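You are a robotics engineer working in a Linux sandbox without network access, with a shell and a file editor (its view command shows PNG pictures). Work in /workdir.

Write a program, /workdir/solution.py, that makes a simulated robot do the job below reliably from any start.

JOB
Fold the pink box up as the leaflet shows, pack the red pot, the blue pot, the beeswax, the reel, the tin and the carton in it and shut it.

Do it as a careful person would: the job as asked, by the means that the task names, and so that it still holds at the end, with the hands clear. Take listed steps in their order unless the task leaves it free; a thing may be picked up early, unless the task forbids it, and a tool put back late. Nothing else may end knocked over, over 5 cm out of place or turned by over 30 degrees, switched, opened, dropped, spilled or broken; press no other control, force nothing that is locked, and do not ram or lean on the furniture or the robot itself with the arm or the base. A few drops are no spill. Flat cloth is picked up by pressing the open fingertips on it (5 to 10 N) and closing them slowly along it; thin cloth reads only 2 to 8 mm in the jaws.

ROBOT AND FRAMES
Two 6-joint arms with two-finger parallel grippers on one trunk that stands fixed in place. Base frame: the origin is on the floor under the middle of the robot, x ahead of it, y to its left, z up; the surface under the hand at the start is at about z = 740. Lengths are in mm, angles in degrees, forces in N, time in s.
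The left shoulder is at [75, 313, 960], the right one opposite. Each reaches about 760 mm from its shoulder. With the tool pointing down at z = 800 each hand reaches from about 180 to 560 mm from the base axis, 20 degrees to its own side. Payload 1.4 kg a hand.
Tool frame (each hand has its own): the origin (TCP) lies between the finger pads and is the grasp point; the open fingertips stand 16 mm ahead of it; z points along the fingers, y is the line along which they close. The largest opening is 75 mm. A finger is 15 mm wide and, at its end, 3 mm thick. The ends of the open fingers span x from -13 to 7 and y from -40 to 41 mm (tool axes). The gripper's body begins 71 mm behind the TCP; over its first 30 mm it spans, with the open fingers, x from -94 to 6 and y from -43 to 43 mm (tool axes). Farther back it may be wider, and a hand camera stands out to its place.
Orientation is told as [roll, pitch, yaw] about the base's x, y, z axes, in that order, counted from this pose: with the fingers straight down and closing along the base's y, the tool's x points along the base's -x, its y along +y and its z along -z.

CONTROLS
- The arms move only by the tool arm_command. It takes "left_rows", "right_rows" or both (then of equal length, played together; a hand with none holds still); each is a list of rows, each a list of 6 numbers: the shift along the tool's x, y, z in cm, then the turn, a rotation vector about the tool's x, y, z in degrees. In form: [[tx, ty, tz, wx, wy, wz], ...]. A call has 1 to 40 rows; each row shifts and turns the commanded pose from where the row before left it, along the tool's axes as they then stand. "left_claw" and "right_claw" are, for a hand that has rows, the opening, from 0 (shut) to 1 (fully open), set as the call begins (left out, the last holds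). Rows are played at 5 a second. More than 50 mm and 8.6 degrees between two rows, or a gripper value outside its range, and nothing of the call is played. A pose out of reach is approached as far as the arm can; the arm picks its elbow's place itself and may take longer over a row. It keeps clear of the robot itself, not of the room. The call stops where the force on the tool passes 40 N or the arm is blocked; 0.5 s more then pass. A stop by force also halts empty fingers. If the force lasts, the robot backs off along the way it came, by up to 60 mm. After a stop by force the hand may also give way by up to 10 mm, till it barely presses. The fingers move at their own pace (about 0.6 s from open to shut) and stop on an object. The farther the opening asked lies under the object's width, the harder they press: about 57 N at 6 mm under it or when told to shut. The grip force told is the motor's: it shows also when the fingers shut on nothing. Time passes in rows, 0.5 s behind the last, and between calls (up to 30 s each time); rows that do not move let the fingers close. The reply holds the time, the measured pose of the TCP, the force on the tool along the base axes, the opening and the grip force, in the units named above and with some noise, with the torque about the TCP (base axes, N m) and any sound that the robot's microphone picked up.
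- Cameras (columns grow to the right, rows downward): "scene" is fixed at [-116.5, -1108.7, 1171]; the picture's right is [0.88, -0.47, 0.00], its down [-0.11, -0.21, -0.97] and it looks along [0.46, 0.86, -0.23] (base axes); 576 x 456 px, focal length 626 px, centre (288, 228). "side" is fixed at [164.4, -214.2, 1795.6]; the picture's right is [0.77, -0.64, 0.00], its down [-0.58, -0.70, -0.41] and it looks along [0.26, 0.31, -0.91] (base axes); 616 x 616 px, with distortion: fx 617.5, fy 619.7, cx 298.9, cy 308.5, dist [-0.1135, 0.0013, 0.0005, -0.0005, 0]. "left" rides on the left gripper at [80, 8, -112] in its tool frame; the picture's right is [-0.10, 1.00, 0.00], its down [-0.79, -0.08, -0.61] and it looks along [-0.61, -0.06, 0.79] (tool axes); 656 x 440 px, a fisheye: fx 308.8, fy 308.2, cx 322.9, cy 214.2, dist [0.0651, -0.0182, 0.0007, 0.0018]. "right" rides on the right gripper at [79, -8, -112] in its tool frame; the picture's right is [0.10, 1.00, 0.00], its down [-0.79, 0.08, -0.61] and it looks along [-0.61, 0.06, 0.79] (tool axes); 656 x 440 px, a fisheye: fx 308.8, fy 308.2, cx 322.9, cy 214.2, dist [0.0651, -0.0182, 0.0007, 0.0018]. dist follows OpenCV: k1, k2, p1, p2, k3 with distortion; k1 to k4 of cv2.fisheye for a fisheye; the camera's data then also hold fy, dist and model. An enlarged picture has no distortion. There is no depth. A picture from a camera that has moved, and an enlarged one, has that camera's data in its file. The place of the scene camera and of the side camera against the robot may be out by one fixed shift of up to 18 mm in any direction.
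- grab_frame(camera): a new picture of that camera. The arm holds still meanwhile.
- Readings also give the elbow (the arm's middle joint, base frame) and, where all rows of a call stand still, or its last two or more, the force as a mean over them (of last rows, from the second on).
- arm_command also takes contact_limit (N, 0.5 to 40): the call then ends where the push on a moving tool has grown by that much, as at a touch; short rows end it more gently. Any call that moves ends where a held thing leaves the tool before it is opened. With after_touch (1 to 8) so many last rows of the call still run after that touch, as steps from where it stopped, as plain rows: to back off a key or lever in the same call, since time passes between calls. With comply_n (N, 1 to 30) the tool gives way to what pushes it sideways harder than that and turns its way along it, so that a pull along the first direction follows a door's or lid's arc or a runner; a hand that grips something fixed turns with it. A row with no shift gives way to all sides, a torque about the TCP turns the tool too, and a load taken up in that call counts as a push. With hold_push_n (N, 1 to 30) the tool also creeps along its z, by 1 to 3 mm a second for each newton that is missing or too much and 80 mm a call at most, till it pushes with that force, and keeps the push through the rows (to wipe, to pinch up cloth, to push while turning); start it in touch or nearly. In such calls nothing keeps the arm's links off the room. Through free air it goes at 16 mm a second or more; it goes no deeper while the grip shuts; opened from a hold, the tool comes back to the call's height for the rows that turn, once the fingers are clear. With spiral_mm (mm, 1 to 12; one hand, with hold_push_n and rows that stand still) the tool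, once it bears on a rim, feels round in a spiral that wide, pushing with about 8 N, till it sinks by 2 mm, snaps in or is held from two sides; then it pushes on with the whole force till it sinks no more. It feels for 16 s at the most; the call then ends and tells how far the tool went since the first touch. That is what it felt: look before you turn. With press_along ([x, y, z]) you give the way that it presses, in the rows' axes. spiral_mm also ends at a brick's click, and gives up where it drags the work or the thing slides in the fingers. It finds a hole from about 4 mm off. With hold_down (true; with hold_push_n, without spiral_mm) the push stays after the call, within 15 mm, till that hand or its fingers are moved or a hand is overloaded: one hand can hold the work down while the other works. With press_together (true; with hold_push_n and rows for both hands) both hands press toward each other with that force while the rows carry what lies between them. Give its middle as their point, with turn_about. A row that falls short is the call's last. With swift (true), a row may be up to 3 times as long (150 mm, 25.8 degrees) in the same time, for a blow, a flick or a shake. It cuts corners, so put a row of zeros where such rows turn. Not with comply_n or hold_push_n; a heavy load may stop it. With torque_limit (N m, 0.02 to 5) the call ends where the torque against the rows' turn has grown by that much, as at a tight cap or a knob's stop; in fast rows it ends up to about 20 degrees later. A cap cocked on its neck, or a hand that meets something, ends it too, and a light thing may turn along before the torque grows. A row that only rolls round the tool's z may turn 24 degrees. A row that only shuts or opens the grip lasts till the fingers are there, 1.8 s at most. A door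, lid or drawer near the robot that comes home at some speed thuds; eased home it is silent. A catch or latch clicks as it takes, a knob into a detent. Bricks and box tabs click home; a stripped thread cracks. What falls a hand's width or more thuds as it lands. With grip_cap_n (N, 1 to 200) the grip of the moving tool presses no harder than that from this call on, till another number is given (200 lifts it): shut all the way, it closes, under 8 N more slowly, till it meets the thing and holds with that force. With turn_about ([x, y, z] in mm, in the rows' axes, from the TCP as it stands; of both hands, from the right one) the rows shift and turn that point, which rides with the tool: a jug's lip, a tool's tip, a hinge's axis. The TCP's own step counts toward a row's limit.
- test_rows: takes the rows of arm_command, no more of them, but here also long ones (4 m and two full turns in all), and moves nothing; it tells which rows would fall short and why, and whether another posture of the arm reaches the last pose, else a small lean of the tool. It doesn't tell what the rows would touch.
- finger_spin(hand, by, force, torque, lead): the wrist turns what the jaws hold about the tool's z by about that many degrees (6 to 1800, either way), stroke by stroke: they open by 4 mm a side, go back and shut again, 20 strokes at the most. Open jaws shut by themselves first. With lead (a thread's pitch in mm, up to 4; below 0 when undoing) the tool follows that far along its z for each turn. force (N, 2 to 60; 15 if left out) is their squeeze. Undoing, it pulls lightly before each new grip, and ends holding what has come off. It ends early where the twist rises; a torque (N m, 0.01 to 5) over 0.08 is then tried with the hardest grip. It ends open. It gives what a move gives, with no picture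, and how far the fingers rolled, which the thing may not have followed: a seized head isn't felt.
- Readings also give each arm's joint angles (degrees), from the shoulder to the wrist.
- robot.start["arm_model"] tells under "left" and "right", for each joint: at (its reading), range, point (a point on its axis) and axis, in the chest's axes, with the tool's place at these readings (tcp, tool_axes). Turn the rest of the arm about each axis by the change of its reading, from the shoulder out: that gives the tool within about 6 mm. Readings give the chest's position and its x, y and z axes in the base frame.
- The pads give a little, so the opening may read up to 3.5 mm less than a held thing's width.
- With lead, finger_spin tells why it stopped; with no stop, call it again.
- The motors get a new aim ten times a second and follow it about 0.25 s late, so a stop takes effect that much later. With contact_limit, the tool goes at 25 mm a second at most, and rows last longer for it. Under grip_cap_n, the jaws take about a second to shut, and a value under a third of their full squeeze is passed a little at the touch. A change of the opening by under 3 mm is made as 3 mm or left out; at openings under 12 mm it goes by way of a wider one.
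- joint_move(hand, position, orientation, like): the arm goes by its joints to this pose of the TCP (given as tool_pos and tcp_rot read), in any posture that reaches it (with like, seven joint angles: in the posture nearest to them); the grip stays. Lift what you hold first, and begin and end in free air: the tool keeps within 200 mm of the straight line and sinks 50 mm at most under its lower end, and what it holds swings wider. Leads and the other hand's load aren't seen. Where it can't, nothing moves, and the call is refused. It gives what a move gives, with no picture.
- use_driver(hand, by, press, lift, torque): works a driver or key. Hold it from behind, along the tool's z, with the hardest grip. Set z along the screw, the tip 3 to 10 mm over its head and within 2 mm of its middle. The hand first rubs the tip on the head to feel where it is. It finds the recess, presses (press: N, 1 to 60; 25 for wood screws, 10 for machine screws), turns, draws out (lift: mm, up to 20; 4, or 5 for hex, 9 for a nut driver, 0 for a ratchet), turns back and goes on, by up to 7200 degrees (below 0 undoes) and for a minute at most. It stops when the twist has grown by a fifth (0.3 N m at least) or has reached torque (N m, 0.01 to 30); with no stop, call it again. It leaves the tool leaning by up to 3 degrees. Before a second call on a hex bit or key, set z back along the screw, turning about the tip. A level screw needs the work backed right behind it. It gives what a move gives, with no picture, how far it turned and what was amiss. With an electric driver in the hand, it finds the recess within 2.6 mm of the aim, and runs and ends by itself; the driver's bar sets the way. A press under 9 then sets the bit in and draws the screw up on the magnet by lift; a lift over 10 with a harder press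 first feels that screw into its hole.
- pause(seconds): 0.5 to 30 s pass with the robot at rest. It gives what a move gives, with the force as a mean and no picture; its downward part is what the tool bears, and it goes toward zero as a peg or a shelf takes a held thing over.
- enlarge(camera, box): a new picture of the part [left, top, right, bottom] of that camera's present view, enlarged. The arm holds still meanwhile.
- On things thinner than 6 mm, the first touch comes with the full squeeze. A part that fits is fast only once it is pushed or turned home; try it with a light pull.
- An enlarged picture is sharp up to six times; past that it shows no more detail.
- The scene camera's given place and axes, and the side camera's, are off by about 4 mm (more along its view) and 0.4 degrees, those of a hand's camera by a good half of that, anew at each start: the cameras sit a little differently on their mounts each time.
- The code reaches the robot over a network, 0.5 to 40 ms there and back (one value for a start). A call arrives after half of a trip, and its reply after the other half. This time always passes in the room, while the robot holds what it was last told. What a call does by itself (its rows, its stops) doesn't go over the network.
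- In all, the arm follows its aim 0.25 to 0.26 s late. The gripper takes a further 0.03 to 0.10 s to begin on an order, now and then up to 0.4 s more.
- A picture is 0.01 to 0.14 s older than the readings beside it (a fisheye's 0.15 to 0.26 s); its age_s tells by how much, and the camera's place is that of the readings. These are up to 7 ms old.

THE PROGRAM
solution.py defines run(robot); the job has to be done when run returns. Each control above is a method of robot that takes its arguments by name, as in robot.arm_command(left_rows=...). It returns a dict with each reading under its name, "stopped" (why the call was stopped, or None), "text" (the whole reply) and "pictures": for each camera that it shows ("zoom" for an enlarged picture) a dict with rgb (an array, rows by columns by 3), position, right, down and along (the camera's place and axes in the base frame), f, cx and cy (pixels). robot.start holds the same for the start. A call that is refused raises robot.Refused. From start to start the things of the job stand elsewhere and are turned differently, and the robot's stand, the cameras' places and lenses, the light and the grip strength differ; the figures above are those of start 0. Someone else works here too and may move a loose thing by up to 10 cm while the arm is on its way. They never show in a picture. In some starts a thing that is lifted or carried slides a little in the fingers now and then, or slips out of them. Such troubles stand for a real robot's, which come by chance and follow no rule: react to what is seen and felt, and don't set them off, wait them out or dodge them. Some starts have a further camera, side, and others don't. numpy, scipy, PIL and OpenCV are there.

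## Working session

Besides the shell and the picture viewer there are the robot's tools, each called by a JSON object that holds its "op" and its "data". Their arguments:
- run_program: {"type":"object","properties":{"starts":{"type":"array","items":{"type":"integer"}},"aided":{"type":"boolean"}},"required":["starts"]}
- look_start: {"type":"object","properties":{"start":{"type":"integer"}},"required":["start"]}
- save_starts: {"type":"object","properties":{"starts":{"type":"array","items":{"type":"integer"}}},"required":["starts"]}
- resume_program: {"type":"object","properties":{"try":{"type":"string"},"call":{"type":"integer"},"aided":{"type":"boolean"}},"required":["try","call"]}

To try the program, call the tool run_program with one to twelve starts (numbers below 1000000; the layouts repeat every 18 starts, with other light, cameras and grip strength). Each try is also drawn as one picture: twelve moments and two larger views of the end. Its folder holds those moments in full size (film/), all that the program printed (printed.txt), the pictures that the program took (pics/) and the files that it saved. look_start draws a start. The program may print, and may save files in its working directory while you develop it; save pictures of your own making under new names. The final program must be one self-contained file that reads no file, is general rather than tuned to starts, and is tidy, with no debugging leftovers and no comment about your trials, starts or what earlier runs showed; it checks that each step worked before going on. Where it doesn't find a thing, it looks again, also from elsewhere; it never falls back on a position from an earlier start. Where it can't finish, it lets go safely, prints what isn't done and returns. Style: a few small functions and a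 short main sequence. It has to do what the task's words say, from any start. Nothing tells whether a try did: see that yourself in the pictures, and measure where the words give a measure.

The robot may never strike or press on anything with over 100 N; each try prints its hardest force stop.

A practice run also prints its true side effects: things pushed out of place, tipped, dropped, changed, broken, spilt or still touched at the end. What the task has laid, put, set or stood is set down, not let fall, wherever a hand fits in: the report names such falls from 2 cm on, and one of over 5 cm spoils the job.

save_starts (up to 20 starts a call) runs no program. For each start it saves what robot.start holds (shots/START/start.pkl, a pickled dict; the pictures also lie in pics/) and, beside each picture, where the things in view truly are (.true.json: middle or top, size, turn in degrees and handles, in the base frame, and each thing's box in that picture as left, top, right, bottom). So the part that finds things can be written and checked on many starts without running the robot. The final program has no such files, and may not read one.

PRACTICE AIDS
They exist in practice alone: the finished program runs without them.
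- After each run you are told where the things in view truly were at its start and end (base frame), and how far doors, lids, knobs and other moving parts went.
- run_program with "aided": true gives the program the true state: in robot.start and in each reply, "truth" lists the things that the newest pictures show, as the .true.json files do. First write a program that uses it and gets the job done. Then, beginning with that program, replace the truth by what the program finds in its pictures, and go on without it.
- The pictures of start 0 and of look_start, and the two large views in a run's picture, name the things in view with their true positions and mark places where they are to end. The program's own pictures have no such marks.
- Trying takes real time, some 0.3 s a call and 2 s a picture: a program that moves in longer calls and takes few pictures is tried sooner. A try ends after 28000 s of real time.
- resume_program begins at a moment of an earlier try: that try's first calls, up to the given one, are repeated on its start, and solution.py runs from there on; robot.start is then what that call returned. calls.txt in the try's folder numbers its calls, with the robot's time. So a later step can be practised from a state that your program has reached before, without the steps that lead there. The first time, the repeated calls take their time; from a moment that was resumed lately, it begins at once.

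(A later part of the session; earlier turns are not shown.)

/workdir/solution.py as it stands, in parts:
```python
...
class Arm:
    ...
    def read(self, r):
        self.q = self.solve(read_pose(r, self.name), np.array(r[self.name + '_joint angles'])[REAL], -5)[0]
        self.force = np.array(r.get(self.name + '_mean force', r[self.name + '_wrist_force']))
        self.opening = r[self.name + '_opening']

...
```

```bash
cd /workdir && python3 mkfinal.py && cp solution.py final_D.py && wc -l solution.py && diff final_C.py solution.py; grep -nE "print\(|open\(|pickle|truth|report|keep\(|checkpoint|# dev" solution.py; python3 -m pyflakes solution.py 2>/dev/null | head
```

```text
LONG 1591 127 """A way to lay the thing where it can be taken again, or None; if it is to lie handy, best where it can be packed from."""
LONG 1671 124 """Hook a finger over a thing that can't be taken where it lies, and draw it toward the nearer arm, or off the robot."""
undefined: set() lines 1842
1842 solution.py
323a324
>             cut = re.search(r'row (\d+): the arm would meet', r['text'])
328c329
<                     arm.aim, arm.lead, arm.push = made[h][1][-1]
---
>                     arm.aim, arm.lead, arm.push = made[h][1][int(cut[1]) - 1 if cut else -1]
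845c846
<     """Places on the table, and how much room round each is free of all but the things to pack."""
---
>     """Places on the table, and how much room round each is free of all but the job's things."""
850,851c851,856
<         if g.spot is not None:
<             bare |= np.linalg.norm(X[..., :2] - g.spot - 0.04 * (g.spot - C[:2, 3]), axis=2) < g.half[0] + 20
---
>         bare |= np.linalg.norm(X[..., :2] - g.spot - 0.04 * (g.spot - C[:2, 3]), axis=2) < g.half[0] + 20
>     covered = np.zeros(bare.shape, np.uint8)
>     for panel in PANELS.values():
>         cv2.fillPoly(covered,
>                      [np.int32((apply(bot.box, [(*p, 0) for p in panel[3]]) - X[0, 0])[:, 1::-1] / cell + 0.5)], 1)
>     bare |= (cv2.dilate(covered, np.ones((7, 7))) > 0) & (X[..., 0] > 310)  # nearer, the blank may overhang the table
892,893c897,898
<     """Bring the hand to a waypoint through free air."""
<     for _ in range(2):
---
>     """Bring the hand to a waypoint through free air; where the robot's body is in the way, it first draws off."""
>     for again in (True, False):
895a901,902
>         if again and "meet the robot's body" in bot.reply['text']:
>             move(bot, h, pose([60, 0, 30]) @ bot.arms[h].now)
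1047,1048c1054,1055
<     for _ in range(8):
<         if bot.angles[c.name] >= goal:
---
>     for attempt in range(8):
>         if bot.angles[c.name] >= goal - 2 * max(0, attempt - 3):
1062c1069
<     check = lambda: look(bot, h, -90, ['side+', 'side-', 'fear+', 'fear-'])
---
>     check = lambda: look(bot, h, -90, ['side+ fear+', 'side- fear-'])
1134c1141
<     """Slide the lower finger under the front and stand the front wall up."""
---
>     """Slide the lower finger under the front, as far as it gapes, and stand the front wall up."""
1137a1145,1147
>     gape = bot.angles['front'] + bot.angles['roll']
>     deep = np.interp(gape, (13, 38), (90, 58))
>     under = [at(112, 1, (0, -5)), at(101, 1, (2, -5)), at(90, 1, (2, -4))] if gape < 15 else [at(deep, 4, (1, 0))]
1139,1141c1149,1152
<     move(bot, h, [at(114, 6), at(112, 1, (0, -5)), at(101, 1, (2, -5)), at(90, 1, (2, -4))], step=10, hold=1)
<     for w in (at(84, 25, (1, 1)), at(60, 35, (1, 1)), at(32, 37, (1.5, 1.5), 45), at(10, 40, (3, 1), 45)):
<         move(bot, h, w, step=8)
---
>     move(bot, h, [at(114, 6)] + under, step=10, hold=1)
>     for r, angle, f, lean in ((deep - 2, 17, (1, 1), 50), (0.5 * deep + 24, 30, (1, 1), 50), (49, 49, (1.5, 1.5), 45),
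>                               (41, 76, (3, 1), 45)):
>         move(bot, h, at(r * cos(angle), r * sin(angle), f, lean), step=8)
1158a1170
>     limp = total > 45  # creases that were bent before don't keep the front wall upright
1164c1176
<         move(bot, h, [pair(on(a, t), f) for a, t, f in steps], step=8)
---
>         move(bot, h, [pair(on(a, t), f) for a, t, f in steps[:2 if limp else 4]], step=8)
1168a1181,1182
>     if limp:
>         move(bot, h, *at(on(88, max(total, 90), 37) + [4, 6], wall(88), (7, 0)), step=8, hold=1)
1171c1185
<             way, w = at(on(a, t, 37), wall(a), (-1.5, -5))
---
>             way, w = at(on(a, t, 37), wall(a), (6, -6) if limp else (-1.5, -5))
1195,1200c1209,1221
< def seat_front(bot, h):
<     """Press on the top of the rolled wall till its tabs are home."""
<     on = lambda z, f=0: finger(bot, np.array([0, -75, z]), U, UP, -V, 0, -f * UP)
<     reach(bot, h, on(75), 60)
<     move(bot, h, [on(58), on(53), on(48), on(48, 22)], hold=2, step=10)
<     move(bot, h, [on(52), on(90)])
---
> def press_top(bot, h, front=90):
>     """Lead the front wall upright by its top, and bear on the top till its crease gives or the tabs are home."""
>     def at(angle, z, f=(0, 0), lean=0):
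>         along, inward = turned(UP, -V, 90 - angle), turned(V, UP, 90 - angle)
>         up = turned(UP, -V, min(45, 90 - angle + lean))
>         return finger(bot, -81.5 * V + z * along + (6.5 - lean / 14) * inward, U, up, -V, 0,
>                       f[0] * inward - f[1] * along)
>     lead = [at(front, 52, (2, 3)), at(0.5 * front + 45, 52, (6, 5), 20), at(90, 52, (6, 7), 20)] if front < 85 else []
>     reach(bot, h, at(front, 80), 60)
>     move(bot, h, [at(front, 60), at(front, 55)] + lead, step=10, hold=1)
>     if apply(inv(bot.box) @ bot.arms[h].now, TIP * UP)[1] > -84:
>         move(bot, h, [at(90, z, (2 * bool(lead), f)) for z, f in ((50, 9), (48, 23))], hold=2)
>     move(bot, h, [at(90, 53), at(90, 90)])
1205c1226,1227
<     h, clicks, roll = bot.front, bot.clicks + 2, 29
---
>     h, clicks, roll, raised = bot.front, bot.clicks + 2, 29, False
>     check = lambda: look(bot, h, -120, ['front roll'], near(bot))
1207d1228
<     raised = False
1209c1230
<         look(bot, h, -120, ['front roll'], near(bot))
---
>         check()
1216a1238,1240
>             if bot.angles['roll'] > 70:
>                 press_top(bot, h, front)
>                 check()
1220c1244
<                 seat_front(bot, h)
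---
>                 press_top(bot, h)
1451c1475
< LEANS = (25, 32, 39, 46)  # of a hand that takes a thing; more lean reaches further
---
> LEANS = (25, 32, 39, 46, 12)  # of a hand that takes a thing, the handiest first; more lean reaches further
1509c1533
<                 and all(clearance(points, T, self.width + room) > 3 for T in poses)
---
>                 and all(clearance(points, T, self.width + room) > max(3, room - 21) for T in poses)
1567,1576c1591,1600
<     """A way to lay the thing elsewhere, or None; if it is to lie handy, to where it can be packed from."""
<     plans, was = [], (good.spot, good.yaw)
<     for clasp, spot, toward in islice(layings(bot, good, barred), 400):
<         good.spot, good.yaw = spot, good.yaw + toward - clasp.toward
<         fine = not handy or into_box(bot, good, 28)
<         good.spot, good.yaw = was
<         if fine:
<             return clasp, spot, toward
<         plans += [(clasp, spot, toward)] * bool(np.linalg.norm(spot - good.spot) > 30)
<     return plans[0] if plans else None
---
>     """A way to lay the thing where it can be taken again, or None; if it is to lie handy, best where it can be packed from."""
>     was = good.spot, good.yaw
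>     wishes = [lambda: into_box(bot, good, 28), lambda: any(clasps(bot, good, [bot.front], room=28))] * handy
>     for wish in wishes + [lambda: any(clasps(bot, good, bot.hands, room=28))]:
>         for clasp, spot, toward in islice(layings(bot, good, barred), 700):
>             good.spot, good.yaw = spot, good.yaw + toward - clasp.toward
>             fine = (wish in wishes[:1] or np.linalg.norm(spot - was[0]) > 30) and wish()
>             good.spot, good.yaw = was
>             if fine:
>                 return clasp, spot, toward
1599c1623
<         if reaches(bot, h, T, 3.5):
---
>         if reaches(bot, h, T, 3.5) and clearance(PLATE, T, 75) > 0:
1647c1671
<     """Hook a finger over a thing that can't be taken where it lies, and draw it toward the nearer arm."""
---
>     """Hook a finger over a thing that can't be taken where it lies, and draw it toward the nearer arm, or off the robot."""
1649,1650c1673,1675
<     clasp, home = Clasp(good, h, homeward(bot, h, good.spot), LEANS[-1]), heading(homeward(bot, h, good.spot))
<     up, side = turned(UP, home, np.interp(far, (520, 680), (25, 62))), np.cross(home, UP) * bot.arms[h].side
---
>     home = homeward(bot, h, good.spot)
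>     clasp, way = Clasp(good, h, home, np.interp(far, (300, 520), (6, 46))), heading(home + 180 * (good.spot[0] < 310))
>     up, side = turned(UP, way, np.interp(far, (400, 520, 680), (12, 25, 62))), heading(home - 90 * bot.arms[h].side)
1653,1654c1678,1679
<         return tool_at(np.array([*good.spot, TABLE + good.height + z]) + (s - good.half[0]) * home, np.cross(up, side),
<                        up, side), f * (0.5 * home * (s > 0) - UP)
---
>         return tool_at(np.array([*good.spot, TABLE + good.height + z]) + (s - good.half[0]) * way, np.cross(up, side),
>                        up, side), f * (0.5 * way * (s > 0) - UP)
1660c1685
<         good.spot = good.spot + 28 * home[:2]
---
>         good.spot = good.spot + 28 * way[:2]
1810:            print(f'The {h} hand is not parked.')
1840:                print(f'Stopped: {error}. Not done: ' + ', '.join(words for words, _ in todo) + '.')
1842:    print('The box is folded, packed and shut.')
```

```bash
cd /workdir && python3 - <<'E'
p='/workdir/dev/h_pack.py'; s=open(p).read()
s=s.replace("A way to lay the thing where it can be taken again, or None; if it is to lie handy, best where it can be packed from.","A way to lay the thing where it can be taken again, or None; it lies handy where it can be packed from.")
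s=s.replace("Hook a finger over a thing that can't be taken where it lies, and draw it toward the nearer arm, or off the robot.","Hook a finger over a thing that can't be taken where it lies, and draw it to where the nearer arm can.")
open(p,'w').write(s)
E
python3 mkfinal.py && cp solution.py final_D.py
```

```text
undefined: set() lines 1842
```

{"op": "run_program", "data": {"starts": [172,173,174,175,176,177,178,179,180,181,182,183]}}

```text
start 172: the program ran to its end; ended at 1331 s after 696 calls; force stops 0; side effects: none; picture: runs/141_start172/film.png
truly, at the start (base frame, mm): pink box middle [385.0, -80.0, 741.0], turned 35.0 degrees; red pot middle [520.0, 87.0, 751.0], turned -170.0 degrees; pink box inside top [384.0, -79.0, 743.0], turned 35.0 degrees; blue pot middle [618.0, -32.0, 751.0], turned -13.0 degrees; beeswax middle [597.0, -348.0, 749.0], turned -140.0 degrees; reel middle [644.0, 39.0, 750.0], turned 1.0 degrees; tin middle [636.0, -142.0, 749.0], turned 119.0 degrees; carton middle [597.0, -238.0, 750.0], turned 83.0 degrees; pink box left front ear middle [364.0, -226.0, 741.0], turned to -0.0 degrees (shut 90.0, open 0.0); pink box left side middle [302.0, -138.0, 741.0], turned to -0.0 degrees (shut 90.0, open 0.0); pink box front wall middle [446.0, -167.0, 741.0], turned to -0.0 degrees (shut 90.0, open 0.0); pink box wall top middle [461.0, -189.0, 741.0], turned to -0.0 degrees (shut 90.0, open 0.0); pink box inner wall middle [477.0, -211.0, 741.0], turned to 0.0 degrees (shut 90.0, open 0.0); pink box left back ear middle [242.0, -52.0, 741.0], turned to 0.0 degrees (shut 90.0, open 0.0); purple t-shirt middle [447.0, 519.0, 765.0], its own corners (two of the hem, then the upper outer ends) [[380.0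, 517.0, 742.0], [446.0, 494.0, 767.0], [424.0, 599.0, 741.0], [426.0, 441.0, 741.0]], the middle of its top edge [517.0, 591.0, 741.0], 20% lying open; pink box back wall middle [324.0, 6.0, 741.0], turned to -0.0 degrees (shut 90.0, open 0.0)
truly, at the end (base frame, mm): pink box middle [409.0, -41.0, 741.0], turned 5.0 degrees; red pot middle [438.0, 9.0, 754.0], turned -156.0 degrees; pink box inside top [409.0, -39.0, 743.0], turned 5.0 degrees; blue pot middle [379.0, 8.0, 754.0], turned 54.0 degrees; beeswax middle [376.0, -38.0, 752.0], turned -41.0 degrees; reel middle [434.0, -33.0, 753.0], turned 24.0 degrees; tin middle [449.0, -72.0, 752.0], turned -164.0 degrees; carton middle [389.0, -79.0, 753.0], turned -176.0 degrees; pink box lid middle [409.0, -34.0, 786.0], turned to 94.7 degrees (shut 90.0, open 0.0); pink box left lid wing middle [338.0, -42.0, 768.0], turned to 92.7 degrees (shut 90.0, open 0.0); pink box left side middle [333.0, -47.0, 766.0], turned to 89.6 degrees (shut 90.0, open 0.0); pink box wall top middle [416.0, -119.0, 790.0], turned to 87.3 degrees (shut 90.0, open 0.0); pink box left back ear middle [353.0, 33.0, 766.0], turned to 90.3 degrees (shut 90.0, open 0.0); pink box left front ear middle [369.0, -123.0, 766.0], turned to 89.6 degrees (shut 90.0, open 0.0); pink box inner wall middle [416.0, -116.0, 766.0], turned to 91.9 degrees (shut 90.0, open 0.0); pink box back wall middle [402.0, 41.0, 766.0], turned to 87.7 degrees (shut 90.0, open 0.0)
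truly, parts that move: pink box left front ear turns from 90 (shut) to 0 (open) degrees: -0 at the start, -70.3 to 172.1 on the way, 89.6 at the end; pink box left side turns from 90 (shut) to 0 (open) degrees: -0 at the start, -0 to 159.8 on the way, 89.6 at the end; pink box front wall turns from 90 (shut) to 0 (open) degrees: -0 at the start, -0.3 to 90.6 on the way, 89.4 at the end; pink box wall top turns from 90 (shut) to 0 (open) degrees: -0 at the start, -0 to 97.4 on the way, 87.3 at the end; pink box inner wall turns from 90 (shut) to 0 (open) degrees: 0 at the start, 0 to 104.4 on the way, 91.9 at the end; pink box left back ear turns from 90 (shut) to 0 (open) degrees: 0 at the start, -70.3 to 172.1 on the way, 90.3 at the end; pink box back wall turns from 90 (shut) to 0 (open) degrees: -0 at the start, -0.3 to 90.6 on the way, 87.7 at the end; pink box lid turns from 90 (shut) to 0 (open) degrees: -0 at the start, -0.6 to 94.7 on the way, 94.7 at the end
The box is folded, packed and shut.

start 173: the program ran to its end; ended at 1386 s after 744 calls; force stops 0; side effects: none; picture: runs/141_start173/film.png
truly, at the start (base frame, mm): pink box middle [307.0, 42.0, 741.0], turned -12.0 degrees; red pot middle [547.0, 51.0, 751.0], turned -177.0 degrees; pink box inside top [308.0, 43.0, 743.0], turned -12.0 degrees; blue pot middle [491.0, -21.0, 751.0], turned -96.0 degrees; beeswax middle [432.0, -231.0, 749.0], turned -154.0 degrees; reel middle [560.0, -120.0, 750.0], turned 85.0 degrees; tin middle [303.0, -294.0, 749.0], turned 46.0 degrees; carton middle [479.0, -148.0, 750.0], turned 46.0 degrees; pink box back wall middle [330.0, 145.0, 741.0], turned to -0.0 degrees (shut 90.0, open 0.0); pink box right back ear middle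 [428.0, 123.0, 741.0], turned to 0.0 degrees (shut 90.0, open 0.0); pink box left back ear middle [232.0, 166.0, 741.0], turned to 0.0 degrees (shut 90.0, open 0.0); pink box right side middle [406.0, 20.0, 741.0], turned to -0.0 degrees (shut 90.0, open 0.0); pink box left side middle [209.0, 63.0, 741.0], turned to -0.0 degrees (shut 90.0, open 0.0); pink box lid middle [351.0, 243.0, 741.0], turned to 0.0 degrees (shut 90.0, open 0.0); pink box right lid wing middle [440.0, 227.0, 741.0], turned to 0.0 degrees (shut 90.0, open 0.0); pink box left lid wing middle [264.0, 266.0, 741.0], turned to 0.0 degrees (shut 90.0, open 0.0)
truly, at the end (base frame, mm): pink box middle [397.0, -38.0, 741.0], turned 0.0 degrees; red pot middle [430.0, 11.0, 754.0], turned -136.0 degrees; pink box inside top [397.0, -36.0, 743.0], turned 0.0 degrees; blue pot middle [371.0, 13.0, 754.0], turned -39.0 degrees; beeswax middle [368.0, -28.0, 752.0], turned -68.0 degrees; reel middle [423.0, -31.0, 753.0], turned 154.0 degrees; tin middle [435.0, -74.0, 752.0], turned -165.0 degrees; carton middle [374.0, -66.0, 753.0], turned 0.0 degrees; pink box lid middle [397.0, -31.0, 786.0], turned to 94.8 degrees (shut 90.0, open 0.0); pink box left lid wing middle [326.0, -33.0, 768.0], turned to 93.0 degrees (shut 90.0, open 0.0); pink box wall top middle [397.0, -116.0, 790.0], turned to 87.0 degrees (shut 90.0, open 0.0); pink box left side middle [321.0, -38.0, 766.0], turned to 89.8 degrees (shut 90.0, open 0.0); pink box left back ear middle [347.0, 41.0, 766.0], turned to 89.7 degrees (shut 90.0, open 0.0); pink box left front ear middle [350.0, -116.0, 766.0], turned to 89.6 degrees (shut 90.0, open 0.0); pink box inner wall middle [397.0, -112.0, 766.0], turned to 92.1 degrees (shut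 90.0, open 0.0); pink box lid flap middle [397.0, -108.0, 764.0], turned to 84.9 degrees (shut 90.0, open 0.0)
truly, parts that move: pink box back wall turns from 90 (shut) to 0 (open) degrees: -0 at the start, -0.4 to 90.6 on the way, 90.5 at the end; pink box right back ear turns from 90 (shut) to 0 (open) degrees: 0 at the start, -32.3 to 172.1 on the way, 90 at the end; pink box left back ear turns from 90 (shut) to 0 (open) degrees: 0 at the start, -74.9 to 172.1 on the way, 89.7 at the end; pink box right side turns from 90 (shut) to 0 (open) degrees: -0 at the start, -0 to 148.9 on the way, 90.2 at the end; pink box left side turns from 90 (shut) to 0 (open) degrees: -0 at the start, -0 to 160.5 on the way, 89.8 at the end; pink box lid turns from 90 (shut) to 0 (open) degrees: 0 at the start, -0.7 to 94.8 on the way, 94.8 at the end; pink box right lid wing turns from 90 (shut) to 0 (open) degrees: 0 at the start, 0 to 172 on the way, 94.5 at the end; pink box left lid wing turns from 90 (shut) to 0 (open) degrees: 0 at the start, 0 to 172 on the way, 93 at the end
The box is folded, packed and shut.

start 174: the program ran to its end; ended at 1385 s after 739 calls; force stops 0; side effects: none; picture: runs/141_start174/film.png
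truly, at the start (base frame, mm): pink box middle [285.0, -112.0, 741.0], turned -23.0 degrees; red pot middle [505.0, 179.0, 751.0], turned 114.0 degrees; pink box inside top [286.0, -110.0, 743.0], turned -23.0 degrees; blue pot middle [501.0, -157.0, 751.0], turned 128.0 degrees; beeswax middle [439.0, -246.0, 749.0], turned -161.0 degrees; reel middle [536.0, -9.0, 750.0], turned 95.0 degrees; tin middle [536.0, -76.0, 749.0], turned -42.0 degrees; carton middle [546.0, -291.0, 750.0], turned -161.0 degrees; pink box right front ear middle [335.0, -250.0, 741.0], turned to -0.0 degrees (shut 90.0, open 0.0); pink box wall top middle [233.0, -234.0, 741.0], turned to -0.0 degrees (shut 90.0, open 0.0); pink box inner wall middle [222.0, -259.0, 741.0], turned to 0.0 degrees (shut 90.0, open 0.0); pink box front wall middle [244.0, -209.0, 741.0], turned to -0.0 degrees (shut 90.0, open 0.0); pink box left lid wing middle [284.0, 116.0, 741.0], turned to 0.0 degrees (shut 90.0, open 0.0); pink box left back ear middle [234.0, 25.0, 741.0], turned to 0.0 degrees (shut 90.0, open 0.0); pink box right side middle [378.0, -151.0, 741.0], turned to -0.0 degrees (shut 90.0, open 0.0); pink box lid middle [366.0, 78.0, 741.0], turned to 0.0 degrees (shut 90.0, open 0.0)
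truly, at the end (base frame, mm): pink box middle [384.0, -45.0, 741.0], turned -4.0 degrees; red pot middle [417.0, 6.0, 754.0], turned 150.0 degrees; pink box inside top [384.0, -44.0, 743.0], turned -4.0 degrees; blue pot middle [360.0, 11.0, 754.0], turned -160.0 degrees; beeswax middle [355.0, -31.0, 752.0], turned -69.0 degrees; reel middle [411.0, -36.0, 753.0], turned 148.0 degrees; tin middle [417.0, -78.0, 752.0], turned 20.0 degrees; carton middle [356.0, -71.0, 753.0], turned -4.0 degrees; pink box lid middle [384.0, -38.0, 786.0], turned to 94.8 degrees (shut 90.0, open 0.0); pink box left lid wing middle [313.0, -36.0, 768.0], turned to 93.4 degrees (shut 90.0, open 0.0); pink box left side middle [307.0, -40.0, 766.0], turned to 89.6 degrees (shut 90.0, open 0.0); pink box wall top middle [378.0, -124.0, 790.0], turned to 86.4 degrees (shut 90.0, open 0.0); pink box left back ear middle [340.0, 36.0, 766.0], turned to 90.0 degrees (shut 90.0, open 0.0); pink box left front ear middle [331.0, -120.0, 766.0], turned to 89.6 degrees (shut 90.0, open 0.0); pink box inner wall middle [379.0, -120.0, 766.0], turned to 92.7 degrees (shut 90.0, open 0.0); pink box back wall middle [389.0, 37.0, 766.0], turned to 87.6 degrees (shut 90.0, open 0.0)
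truly, parts that move: pink box right front ear turns from 90 (shut) to 0 (open) degrees: -0 at the start, -38.2 to 172.1 on the way, 89.6 at the end; pink box wall top turns from 90 (shut) to 0 (open) degrees: -0 at the start, -0 to 97.4 on the way, 86.4 at the end; pink box inner wall turns from 90 (shut) to 0 (open) degrees: 0 at the start, 0 to 111.1 on the way, 92.7 at the end; pink box front wall turns from 90 (shut) to 0 (open) degrees: -0 at the start, -0.3 to 90.6 on the way, 89.4 at the end; pink box left lid wing turns from 90 (shut) to 0 (open) degrees: 0 at the start, 0 to 172 on the way, 93.4 at the end; pink box left back ear turns from 90 (shut) to 0 (open) degrees: 0 at the start, -52.3 to 172.1 on the way, 90 at the end; pink box right side turns from 90 (shut) to 0 (open) degrees: -0 at the start, -0 to 149.2 on the way, 89.2 at the end; pink box lid turns from 90 (shut) to 0 (open) degrees: 0 at the start, -0.7 to 94.8 on the way, 94.8 at the end
The box is folded, packed and shut.

start 175: the program ran to its end; ended at 1439 s after 759 calls; force stops 0; side effects: none; picture: runs/141_start175/film.png
truly, at the start (base frame, mm): pink box middle [424.0, -62.0, 741.0], turned 14.0 degrees; red pot middle [666.0, 247.0, 751.0], turned 114.0 degrees; pink box inside top [424.0, -61.0, 743.0], turned 14.0 degrees; blue pot middle [684.0, -33.0, 751.0], turned -118.0 degrees; beeswax middle [643.0, -243.0, 749.0], turned -15.0 degrees; reel middle [586.0, 102.0, 750.0], turned -136.0 degrees; tin middle [755.0, -243.0, 749.0], turned -14.0 degrees; carton middle [690.0, -113.0, 750.0], turned -94.0 degrees; pink box left lid wing middle [286.0, 119.0, 741.0], turned to 0.0 degrees (shut 90.0, open 0.0); pink box left front ear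 middle [353.0, -191.0, 741.0], turned to -0.0 degrees (shut 90.0, open 0.0); pink box lid middle [375.0, 138.0, 741.0], turned to 0.0 degrees (shut 90.0, open 0.0); pink box left back ear middle [301.0, 16.0, 741.0], turned to 0.0 degrees (shut 90.0, open 0.0); pink box lid flap middle [351.0, 231.0, 741.0], turned to 0.0 degrees (shut 90.0, open 0.0); pink box back wall middle [399.0, 40.0, 741.0], turned to -0.0 degrees (shut 90.0, open 0.0); pink box left side middle [327.0, -86.0, 741.0], turned to -0.0 degrees (shut 90.0, open 0.0); pink box wall top middle [456.0, -191.0, 741.0], turned to -0.0 degrees (shut 90.0, open 0.0)
truly, at the end (base frame, mm): pink box middle [401.0, -45.0, 741.0], turned 3.0 degrees; red pot middle [430.0, 6.0, 754.0], turned 102.0 degrees; pink box inside top [401.0, -44.0, 743.0], turned 3.0 degrees; blue pot middle [369.0, 5.0, 754.0], turned -48.0 degrees; beeswax middle [370.0, -34.0, 752.0], turned 96.0 degrees; reel middle [425.0, -40.0, 753.0], turned -32.0 degrees; tin middle [441.0, -83.0, 752.0], turned 133.0 degrees; carton middle [381.0, -79.0, 753.0], turned 3.0 degrees; pink box lid middle [401.0, -38.0, 786.0], turned to 94.9 degrees (shut 90.0, open 0.0); pink box left lid wing middle [330.0, -45.0, 768.0], turned to 93.5 degrees (shut 90.0, open 0.0); pink box left side middle [325.0, -50.0, 766.0], turned to 89.7 degrees (shut 90.0, open 0.0); pink box wall top middle [406.0, -124.0, 790.0], turned to 88.0 degrees (shut 90.0, open 0.0); pink box left back ear middle [347.0, 30.0, 766.0], turned to 89.4 degrees (shut 90.0, open 0.0); pink box left front ear middle [358.0, -126.0, 766.0], turned to 89.6 degrees (shut 90.0, open 0.0); pink box back wall middle [396.0, 37.0, 766.0], turned to 87.6 degrees (shut 90.0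, open 0.0); pink box inner wall middle [405.0, -120.0, 766.0], turned to 91.2 degrees (shut 90.0, open 0.0)
truly, parts that move: pink box left lid wing turns from 90 (shut) to 0 (open) degrees: 0 at the start, 0 to 172 on the way, 93.5 at the end; pink box left front ear turns from 90 (shut) to 0 (open) degrees: -0 at the start, -76 to 172.1 on the way, 89.6 at the end; pink box lid turns from 90 (shut) to 0 (open) degrees: 0 at the start, -0.7 to 94.9 on the way, 94.9 at the end; pink box left back ear turns from 90 (shut) to 0 (open) degrees: 0 at the start, -76 to 172.1 on the way, 89.4 at the end; pink box lid flap turns from 90 (shut) to 0 (open) degrees: 0 at the start, 0 to 115.2 on the way, 84.8 at the end; pink box back wall turns from 90 (shut) to 0 (open) degrees: -0 at the start, -0.3 to 90.6 on the way, 87.6 at the end; pink box left side turns from 90 (shut) to 0 (open) degrees: -0 at the start, -0 to 160.7 on the way, 89.7 at the end; pink box wall top turns from 90 (shut) to 0 (open) degrees: -0 at the start, -0 to 98.3 on the way, 88 at the end
The box is folded, packed and shut.

start 176: the program ran to its end; ended at 1344 s after 723 calls; force stops 0; side effects: none; picture: runs/141_start176/film.png
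truly, at the start (base frame, mm): pink box middle [288.0, -92.0, 741.0], turned 17.0 degrees; red pot middle [436.0, 96.0, 751.0], turned 14.0 degrees; pink box inside top [287.0, -91.0, 743.0], turned 17.0 degrees; blue pot middle [499.0, -81.0, 751.0], turned -133.0 degrees; beeswax middle [481.0, -156.0, 749.0], turned 38.0 degrees; reel middle [466.0, 20.0, 750.0], turned -159.0 degrees; tin middle [560.0, 40.0, 749.0], turned 65.0 degrees; carton middle [500.0, -267.0, 750.0], turned 54.0 degrees; purple t-shirt middle [347.0, 519.0, 765.0], its own corners (two of the hem, then the upper outer ends) [[280.0, 517.0, 742.0], [346.0, 494.0, 767.0], [324.0, 599.0, 741.0], [326.0, 441.0, 741.0]], the middle of its top edge [417.0, 591.0, 741.0], 20% lying open; pink box wall top middle [326.0, -220.0, 741.0], turned to -0.0 degrees (shut 90.0, open 0.0); pink box inner wall middle [334.0, -246.0, 741.0], turned to 0.0 degrees (shut 90.0, open 0.0); pink box front wall middle [318.0, -194.0, 741.0], turned to -0.0 degrees (shut 90.0, open 0.0); pink box left front ear middle [222.0, -224.0, 741.0], turned to -0.0 degrees (shut 90.0, open 0.0); pink box right front ear middle [415.0, -167.0, 741.0], turned to -0.0 degrees (shut 90.0, open 0.0); pink box left side middle [191.0, -121.0, 741.0], turned to -0.0 degrees (shut 90.0, open 0.0); pink box right side middle [384.0, -64.0, 741.0], turned to -0.0 degrees (shut 90.0, open 0.0)
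truly, at the end (base frame, mm): pink box middle [392.0, -38.0, 741.0], turned 0.0 degrees; red pot middle [427.0, 14.0, 754.0], turned 56.0 degrees; pink box inside top [392.0, -37.0, 743.0], turned 0.0 degrees; blue pot middle [366.0, 11.0, 754.0], turned -69.0 degrees; beeswax middle [364.0, -29.0, 752.0], turned 117.0 degrees; reel middle [418.0, -30.0, 753.0], turned -107.0 degrees; tin middle [430.0, -71.0, 752.0], turned 106.0 degrees; carton middle [369.0, -68.0, 753.0], turned -178.0 degrees; pink box lid middle [392.0, -31.0, 786.0], turned to 94.8 degrees (shut 90.0, open 0.0); pink box left lid wing middle [321.0, -33.0, 768.0], turned to 93.0 degrees (shut 90.0, open 0.0); pink box left side middle [315.0, -38.0, 766.0], turned to 89.7 degrees (shut 90.0, open 0.0); pink box wall top middle [391.0, -117.0, 790.0], turned to 87.3 degrees (shut 90.0, open 0.0); purple t-shirt middle [347.0, 519.0, 765.0], its own corners (two of the hem, then the upper outer ends) [[280.0, 517.0, 742.0], [346.0, 494.0, 767.0], [324.0, 599.0, 741.0], [326.0, 441.0, 741.0]], the middle of its top edge [417.0, 591.0, 741.0], 20% lying open; pink box left back ear middle [343.0, 40.0, 766.0], turned to 89.8 degrees (shut 90.0, open 0.0); pink box left front ear middle [344.0, -116.0, 766.0], turned to 89.6 degrees (shut 90.0, open 0.0); pink box back wall middle [392.0, 44.0, 766.0], turned to 87.6 degrees (shut 90.0, open 0.0)
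truly, parts that move: pink box wall top turns from 90 (shut) to 0 (open) degrees: -0 at the start, -0.5 to 97.2 on the way, 87.3 at the end; pink box inner wall turns from 90 (shut) to 0 (open) degrees: 0 at the start, 0 to 110.7 on the way, 91.9 at the end; pink box front wall turns from 90 (shut) to 0 (open) degrees: -0 at the start, -0.3 to 90.6 on the way, 89.4 at the end; pink box left front ear turns from 90 (shut) to 0 (open) degrees: -0 at the start, -77.5 to 172.1 on the way, 89.6 at the end; pink box right front ear turns from 90 (shut) to 0 (open) degrees: -0 at the start, -40.2 to 172.1 on the way, 89.6 at the end; pink box left side turns from 90 (shut) to 0 (open) degrees: -0 at the start, -0 to 160.9 on the way, 89.7 at the end; pink box right side turns from 90 (shut) to 0 (open) degrees: -0 at the start, -0 to 149.7 on the way, 89.5 at the end; pink box right lid wing turns from 90 (shut) to 0 (open) degrees: 0 at the start, 0 to 172 on the way, 97.3 at the end
The box is folded, packed and shut.

start 177: the program ran to its end; ended at 1371 s after 718 calls; force stops 0; side effects: none; picture: runs/141_start177/film.png
truly, at the start (base frame, mm): pink box middle [404.0, 57.0, 741.0], turned 10.0 degrees; red pot middle [595.0, -12.0, 751.0], turned 144.0 degrees; pink box inside top [404.0, 58.0, 743.0], turned 10.0 degrees; blue pot middle [632.0, 244.0, 751.0], turned -16.0 degrees; beeswax middle [653.0, -191.0, 749.0], turned 149.0 degrees; reel middle [719.0, 375.0, 750.0], turned -98.0 degrees; tin middle [609.0, -107.0, 749.0], turned 29.0 degrees; carton middle [610.0, 83.0, 750.0], turned 93.0 degrees; purple t-shirt middle [447.0, 669.0, 765.0], its own corners (two of the hem, then the upper outer ends) [[380.0,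 667.0, 742.0], [446.0, 644.0, 767.0], [424.0, 749.0, 741.0], [426.0, 591.0, 741.0]], the middle of its top edge [517.0, 742.0, 741.0], 20% lying open; pink box lid flap middle [350.0, 354.0, 741.0], turned to 0.0 degrees (shut 90.0, open 0.0); teal peg bar middle [436.0, -528.0, 753.0], turned -87.0 degrees; pink peg bar middle [486.0, -532.0, 753.0], turned 88.0 degrees; pink peg bar middle [536.0, -528.0, 753.0], turned -89.0 degrees; pink box lid middle [367.0, 259.0, 741.0], turned to 0.0 degrees (shut 90.0, open 0.0); pink box left lid wing middle [278.0, 246.0, 741.0], turned to 0.0 degrees (shut 90.0, open 0.0); pink box right lid wing middle [456.0, 279.0, 741.0], turned to 0.0 degrees (shut 90.0, open 0.0)
truly, at the end (base frame, mm): pink box middle [398.0, -36.0, 741.0], turned -2.0 degrees; red pot middle [431.0, 14.0, 754.0], turned -155.0 degrees; pink box inside top [398.0, -35.0, 743.0], turned -2.0 degrees; blue pot middle [371.0, 15.0, 754.0], turned -38.0 degrees; beeswax middle [367.0, -23.0, 752.0], turned -126.0 degrees; reel middle [422.0, -33.0, 753.0], turned -80.0 degrees; tin middle [432.0, -72.0, 752.0], turned 97.0 degrees; carton middle [371.0, -69.0, 753.0], turned 177.0 degrees; pink box lid middle [398.0, -29.0, 786.0], turned to 94.9 degrees (shut 90.0, open 0.0); pink box left lid wing middle [327.0, -29.0, 768.0], turned to 93.2 degrees (shut 90.0, open 0.0); pink box wall top middle [394.0, -115.0, 790.0], turned to 88.2 degrees (shut 90.0, open 0.0); pink box left side middle [321.0, -33.0, 766.0], turned to 89.8 degrees (shut 90.0, open 0.0); pink box left back ear middle [351.0, 44.0, 766.0], turned to 89.6 degrees (shut 90.0, open 0.0); pink box left front ear middle [347.0, -113.0, 766.0], turned to 89.6 degrees (shut 90.0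, open 0.0); pink box inner wall middle [395.0, -111.0, 766.0], turned to 91.0 degrees (shut 90.0, open 0.0); pink box back wall middle [401.0, 46.0, 766.0], turned to 87.6 degrees (shut 90.0, open 0.0)
truly, parts that move: pink box lid flap turns from 90 (shut) to 0 (open) degrees: 0 at the start, 0 to 116.9 on the way, 84.8 at the end; pink box lid turns from 90 (shut) to 0 (open) degrees: 0 at the start, -0.6 to 94.9 on the way, 94.9 at the end; pink box left lid wing turns from 90 (shut) to 0 (open) degrees: 0 at the start, 0 to 172 on the way, 93.2 at the end; pink box right lid wing turns from 90 (shut) to 0 (open) degrees: 0 at the start, 0 to 172 on the way, 94.6 at the end; pink box left front ear turns from 90 (shut) to 0 (open) degrees: -0 at the start, -76.4 to 172.1 on the way, 89.6 at the end; pink box left back ear turns from 90 (shut) to 0 (open) degrees: 0 at the start, -76.3 to 172.1 on the way, 89.6 at the end; pink box back wall turns from 90 (shut) to 0 (open) degrees: -0 at the start, -0.5 to 90.6 on the way, 87.6 at the end; pink box left side turns from 90 (shut) to 0 (open) degrees: -0 at the start, -0 to 160.8 on the way, 89.8 at the end
The box is folded, packed and shut.

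start 178: the program ran to its end; ended at 1517 s after 814 calls; force stops 0; side effects: none; picture: runs/141_start178/film.png
truly, at the start (base frame, mm): pink box middle [462.0, -127.0, 741.0], turned -166.0 degrees; red pot middle [476.0, 275.0, 751.0], turned -64.0 degrees; pink box inside top [462.0, -129.0, 743.0], turned -166.0 degrees; blue pot middle [627.0, -89.0, 751.0], turned -79.0 degrees; beeswax middle [689.0, -218.0, 749.0], turned 65.0 degrees; reel middle [616.0, 245.0, 750.0], turned 15.0 degrees; tin middle [667.0, 145.0, 749.0], turned -60.0 degrees; carton middle [596.0, 100.0, 750.0], turned 91.0 degrees; pink box right front ear middle [338.0, -48.0, 741.0], turned to -0.0 degrees (shut 90.0, open 0.0); pink box right side middle [364.0, -152.0, 741.0], turned to 0.0 degrees (shut 90.0, open 0.0); pink box front wall middle [436.0, -25.0, 741.0], turned to -0.0 degrees (shut 90.0, open 0.0); pink box wall top middle [429.0, 2.0, 741.0], turned to 0.0 degrees (shut 90.0, open 0.0); pink box inner wall middle [423.0, 28.0, 741.0], turned to 0.0 degrees (shut 90.0, open 0.0); pink box right back ear middle [390.0, -254.0, 741.0], turned to 0.0 degrees (shut 90.0, open 0.0); pink box back wall middle [488.0, -230.0, 741.0], turned to -0.0 degrees (shut 90.0, open 0.0); pink box left front ear middle [533.0, 1.0, 741.0], turned to -0.0 degrees (shut 90.0, open 0.0)
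truly, at the end (base frame, mm): pink box middle [406.0, 32.0, 741.0], turned 175.0 degrees; pink box inside top [406.0, 30.0, 743.0], turned 175.0 degrees; blue pot middle [433.0, -19.0, 754.0], turned -119.0 degrees; beeswax middle [441.0, 23.0, 752.0], turned 31.0 degrees; reel middle [383.0, 28.0, 753.0], turned -74.0 degrees; tin middle [374.0, 72.0, 752.0], turned -109.0 degrees; carton middle [433.0, 61.0, 753.0], turned -8.0 degrees; teal peg bar middle [436.0, -528.0, 753.0], turned -87.0 degrees; pink peg bar middle [486.0, -532.0, 753.0], turned 88.0 degrees; pink peg bar middle [536.0, -528.0, 753.0], turned -89.0 degrees; pink box right front ear middle [366.0, 114.0, 766.0], turned to 89.6 degrees (shut 90.0, open 0.0); pink box wall top middle [413.0, 110.0, 790.0], turned to 87.6 degrees (shut 90.0, open 0.0); pink box front wall middle [414.0, 113.0, 766.0], turned to 89.4 degrees (shut 90.0, open 0.0); purple t-shirt middle [447.0, 669.0, 765.0], its own corners (two of the hem, then the upper outer ends) [[380.0, 667.0, 742.0], [446.0, 644.0, 767.0], [424.0, 749.0, 741.0], [426.0, 591.0, 741.0]], the middle of its top edge [517.0, 742.0, 741.0], 20% lying open; pink box inner wall middle [413.0, 106.0, 766.0], turned to 91.5 degrees (shut 90.0, open 0.0); pink box lid flap middle [413.0, 102.0, 763.0], turned to 84.9 degrees (shut 90.0, open 0.0)
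truly, parts that move: pink box right front ear turns from 90 (shut) to 0 (open) degrees: -0 at the start, -33.8 to 172.1 on the way, 89.6 at the end; pink box right side turns from 90 (shut) to 0 (open) degrees: 0 at the start, 0 to 148.7 on the way, 89.6 at the end; pink box front wall turns from 90 (shut) to 0 (open) degrees: -0 at the start, -0.3 to 90.7 on the way, 89.4 at the end; pink box wall top turns from 90 (shut) to 0 (open) degrees: 0 at the start, -0.6 to 97.5 on the way, 87.6 at the end; pink box inner wall turns from 90 (shut) to 0 (open) degrees: 0 at the start, 0 to 106.3 on the way, 91.5 at the end; pink box right back ear turns from 90 (shut) to 0 (open) degrees: 0 at the start, -33.8 to 172.1 on the way, 89.6 at the end; pink box back wall turns from 90 (shut) to 0 (open) degrees: -0 at the start, -0.8 to 90.5 on the way, 87.6 at the end; pink box left front ear turns from 90 (shut) to 0 (open) degrees: -0 at the start, -35.6 to 172.1 on the way, 89.6 at the end
Stopped: the box does not look as it should. Not done: shutting the lid.

start 179: the program ran to its end; ended at 1456 s after 784 calls; force stops 0; side effects: none; picture: runs/141_start179/film.png
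truly, at the start (base frame, mm): pink box middle [349.0, -269.0, 741.0], turned 24.0 degrees; red pot middle [406.0, 26.0, 751.0], turned -104.0 degrees; pink box inside top [348.0, -267.0, 743.0], turned 24.0 degrees; blue pot middle [499.0, -97.0, 751.0], turned 158.0 degrees; beeswax middle [435.0, -55.0, 749.0], turned 82.0 degrees; reel middle [482.0, 64.0, 750.0], turned -45.0 degrees; tin middle [568.0, -268.0, 749.0], turned -70.0 degrees; carton middle [557.0, -331.0, 750.0], turned 164.0 degrees; pink box front wall middle [391.0, -366.0, 741.0], turned to -0.0 degrees (shut 90.0, open 0.0); purple t-shirt middle [347.0, 519.0, 765.0], its own corners (two of the hem, then the upper outer ends) [[280.0, 517.0, 742.0], [346.0, 494.0, 767.0], [324.0, 599.0, 741.0], [326.0, 441.0, 741.0]], the middle of its top edge [417.0, 591.0, 741.0], 20% lying open; pink box wall top middle [402.0, -391.0, 741.0], turned to -0.0 degrees (shut 90.0, open 0.0); pink box left front ear middle [300.0, -408.0, 741.0], turned to -0.0 degrees (shut 90.0, open 0.0); pink box inner wall middle [413.0, -415.0, 741.0], turned to -0.0 degrees (shut 90.0, open 0.0); pink box left side middle [257.0, -309.0, 741.0], turned to -0.0 degrees (shut 90.0, open 0.0); pink box right front ear middle [484.0, -327.0, 741.0], turned to -0.0 degrees (shut 90.0, open 0.0); pink box right side middle [441.0, -228.0, 741.0], turned to -0.0 degrees (shut 90.0, open 0.0)
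truly, at the end (base frame, mm): pink box middle [395.0, -34.0, 741.0], turned 0.0 degrees; red pot middle [428.0, 13.0, 754.0], turned -60.0 degrees; pink box inside top [395.0, -32.0, 743.0], turned 0.0 degrees; blue pot middle [365.0, 17.0, 754.0], turned -179.0 degrees; beeswax middle [364.0, -21.0, 752.0], turned 125.0 degrees; reel middle [421.0, -30.0, 753.0], turned -44.0 degrees; tin middle [432.0, -72.0, 752.0], turned 16.0 degrees; carton middle [372.0, -63.0, 753.0], turned -180.0 degrees; pink box lid middle [395.0, -27.0, 786.0], turned to 94.9 degrees (shut 90.0, open 0.0); purple t-shirt middle [347.0, 519.0, 765.0], its own corners (two of the hem, then the upper outer ends) [[280.0, 517.0, 742.0], [346.0, 494.0, 767.0], [324.0, 599.0, 741.0], [326.0, 441.0, 741.0]], the middle of its top edge [417.0, 591.0, 741.0], 20% lying open; pink box wall top middle [394.0, -112.0, 790.0], turned to 86.9 degrees (shut 90.0, open 0.0); pink box left lid wing middle [324.0, -28.0, 768.0], turned to 92.8 degrees (shut 90.0, open 0.0); pink box left side middle [318.0, -33.0, 766.0], turned to 89.7 degrees (shut 90.0, open 0.0); pink box left front ear middle [347.0, -112.0, 766.0], turned to 89.6 degrees (shut 90.0, open 0.0); pink box left back ear middle [346.0, 45.0, 766.0], turned to 89.4 degrees (shut 90.0, open 0.0); pink box inner wall middle [395.0, -108.0, 766.0], turned to 92.3 degrees (shut 90.0, open 0.0)
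truly, parts that move: pink box front wall turns from 90 (shut) to 0 (open) degrees: -0 at the start, -0.3 to 90.7 on the way, 89.4 at the end; pink box wall top turns from 90 (shut) to 0 (open) degrees: -0 at the start, -0.8 to 97.2 on the way, 86.9 at the end; pink box left front ear turns from 90 (shut) to 0 (open) degrees: -0 at the start, -75.3 to 172.1 on the way, 89.6 at the end; pink box inner wall turns from 90 (shut) to 0 (open) degrees: -0 at the start, -0 to 111.1 on the way, 92.3 at the end; pink box left side turns from 90 (shut) to 0 (open) degrees: -0 at the start, -0 to 160.6 on the way, 89.7 at the end; pink box right front ear turns from 90 (shut) to 0 (open) degrees: -0 at the start, -35.8 to 172.1 on the way, 89.6 at the end; pink box right side turns from 90 (shut) to 0 (open) degrees: -0 at the start, -0 to 148.7 on the way, 89.6 at the end; pink box right lid wing turns from 90 (shut) to 0 (open) degrees: 0 at the start, 0 to 172 on the way, 94.9 at the end
The box is folded, packed and shut.

start 180: the program ran to its end; ended at 1439 s after 760 calls; force stops 0; side effects: none; picture: runs/141_start180/film.png
truly, at the start (base frame, mm): pink box middle [386.0, -24.0, 741.0], turned 5.0 degrees; red pot middle [537.0, 235.0, 751.0], turned -177.0 degrees; pink box inside top [386.0, -22.0, 743.0], turned 5.0 degrees; blue pot middle [512.0, 352.0, 751.0], turned 20.0 degrees; beeswax middle [591.0, -194.0, 749.0], turned 19.0 degrees; reel middle [608.0, 58.0, 750.0], turned 126.0 degrees; tin middle [535.0, 51.0, 749.0], turned -180.0 degrees; carton middle [607.0, -77.0, 750.0], turned 64.0 degrees; pink box lid middle [368.0, 182.0, 741.0], turned to 0.0 degrees (shut 90.0, open 0.0); teal peg bar middle [436.0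, -528.0, 753.0], turned -87.0 degrees; pink box left lid wing middle [278.0, 177.0, 741.0], turned to 0.0 degrees (shut 90.0, open 0.0); pink box back wall middle [377.0, 82.0, 741.0], turned to -0.0 degrees (shut 90.0, open 0.0); pink box right lid wing middle [458.0, 193.0, 741.0], turned to 0.0 degrees (shut 90.0, open 0.0); pink box lid flap middle [360.0, 277.0, 741.0], turned to 0.0 degrees (shut 90.0, open 0.0); pink box left back ear middle [277.0, 73.0, 741.0], turned to 0.0 degrees (shut 90.0, open 0.0); pink peg bar middle [486.0, -532.0, 753.0], turned 88.0 degrees
truly, at the end (base frame, mm): pink box middle [402.0, -39.0, 741.0], turned -2.0 degrees; red pot middle [438.0, 14.0, 754.0], turned 171.0 degrees; pink box inside top [402.0, -37.0, 743.0], turned -2.0 degrees; beeswax middle [374.0, -23.0, 752.0], turned 96.0 degrees; reel middle [428.0, -30.0, 753.0], turned -140.0 degrees; tin middle [439.0, -71.0, 752.0], turned -124.0 degrees; carton middle [378.0, -62.0, 753.0], turned 180.0 degrees; pink box lid middle [402.0, -32.0, 786.0], turned to 94.8 degrees (shut 90.0, open 0.0); pink box left lid wing middle [331.0, -32.0, 768.0], turned to 93.4 degrees (shut 90.0, open 0.0); pink box left side middle [325.0, -36.0, 766.0], turned to 89.7 degrees (shut 90.0, open 0.0); pink box wall top middle [399.0, -117.0, 790.0], turned to 87.1 degrees (shut 90.0, open 0.0); pink box left back ear middle [355.0, 41.0, 766.0], turned to 89.8 degrees (shut 90.0, open 0.0); pink box left front ear middle [352.0, -115.0, 766.0], turned to 89.6 degrees (shut 90.0, open 0.0); pink box back wall middle [405.0, 44.0, 766.0], turned to 87.6 degrees (shut 90.0, open 0.0); pink box inner wall middle [399.0, -113.0, 766.0], turned to 92.1 degrees (shut 90.0, open 0.0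); pink box lid flap middle [400.0, -109.0, 764.0], turned to 84.9 degrees (shut 90.0, open 0.0)
truly, parts that move: pink box lid turns from 90 (shut) to 0 (open) degrees: 0 at the start, -0.7 to 94.8 on the way, 94.8 at the end; pink box left lid wing turns from 90 (shut) to 0 (open) degrees: 0 at the start, 0 to 172 on the way, 93.4 at the end; pink box back wall turns from 90 (shut) to 0 (open) degrees: -0 at the start, -0.4 to 90.6 on the way, 87.6 at the end; pink box right lid wing turns from 90 (shut) to 0 (open) degrees: 0 at the start, 0 to 172 on the way, 94.3 at the end; pink box lid flap turns from 90 (shut) to 0 (open) degrees: 0 at the start, 0 to 115.8 on the way, 84.9 at the end; pink box left back ear turns from 90 (shut) to 0 (open) degrees: 0 at the start, -76.8 to 172.1 on the way, 89.8 at the end; pink box left front ear turns from 90 (shut) to 0 (open) degrees: -0 at the start, -76.8 to 172.1 on the way, 89.6 at the end; pink box left side turns from 90 (shut) to 0 (open) degrees: -0 at the start, -0 to 160.8 on the way, 89.7 at the end
The box is folded, packed and shut.

start 181: the program ran to its end; ended at 1309 s after 687 calls; force stops 0; side effects: none; picture: runs/141_start181/film.png
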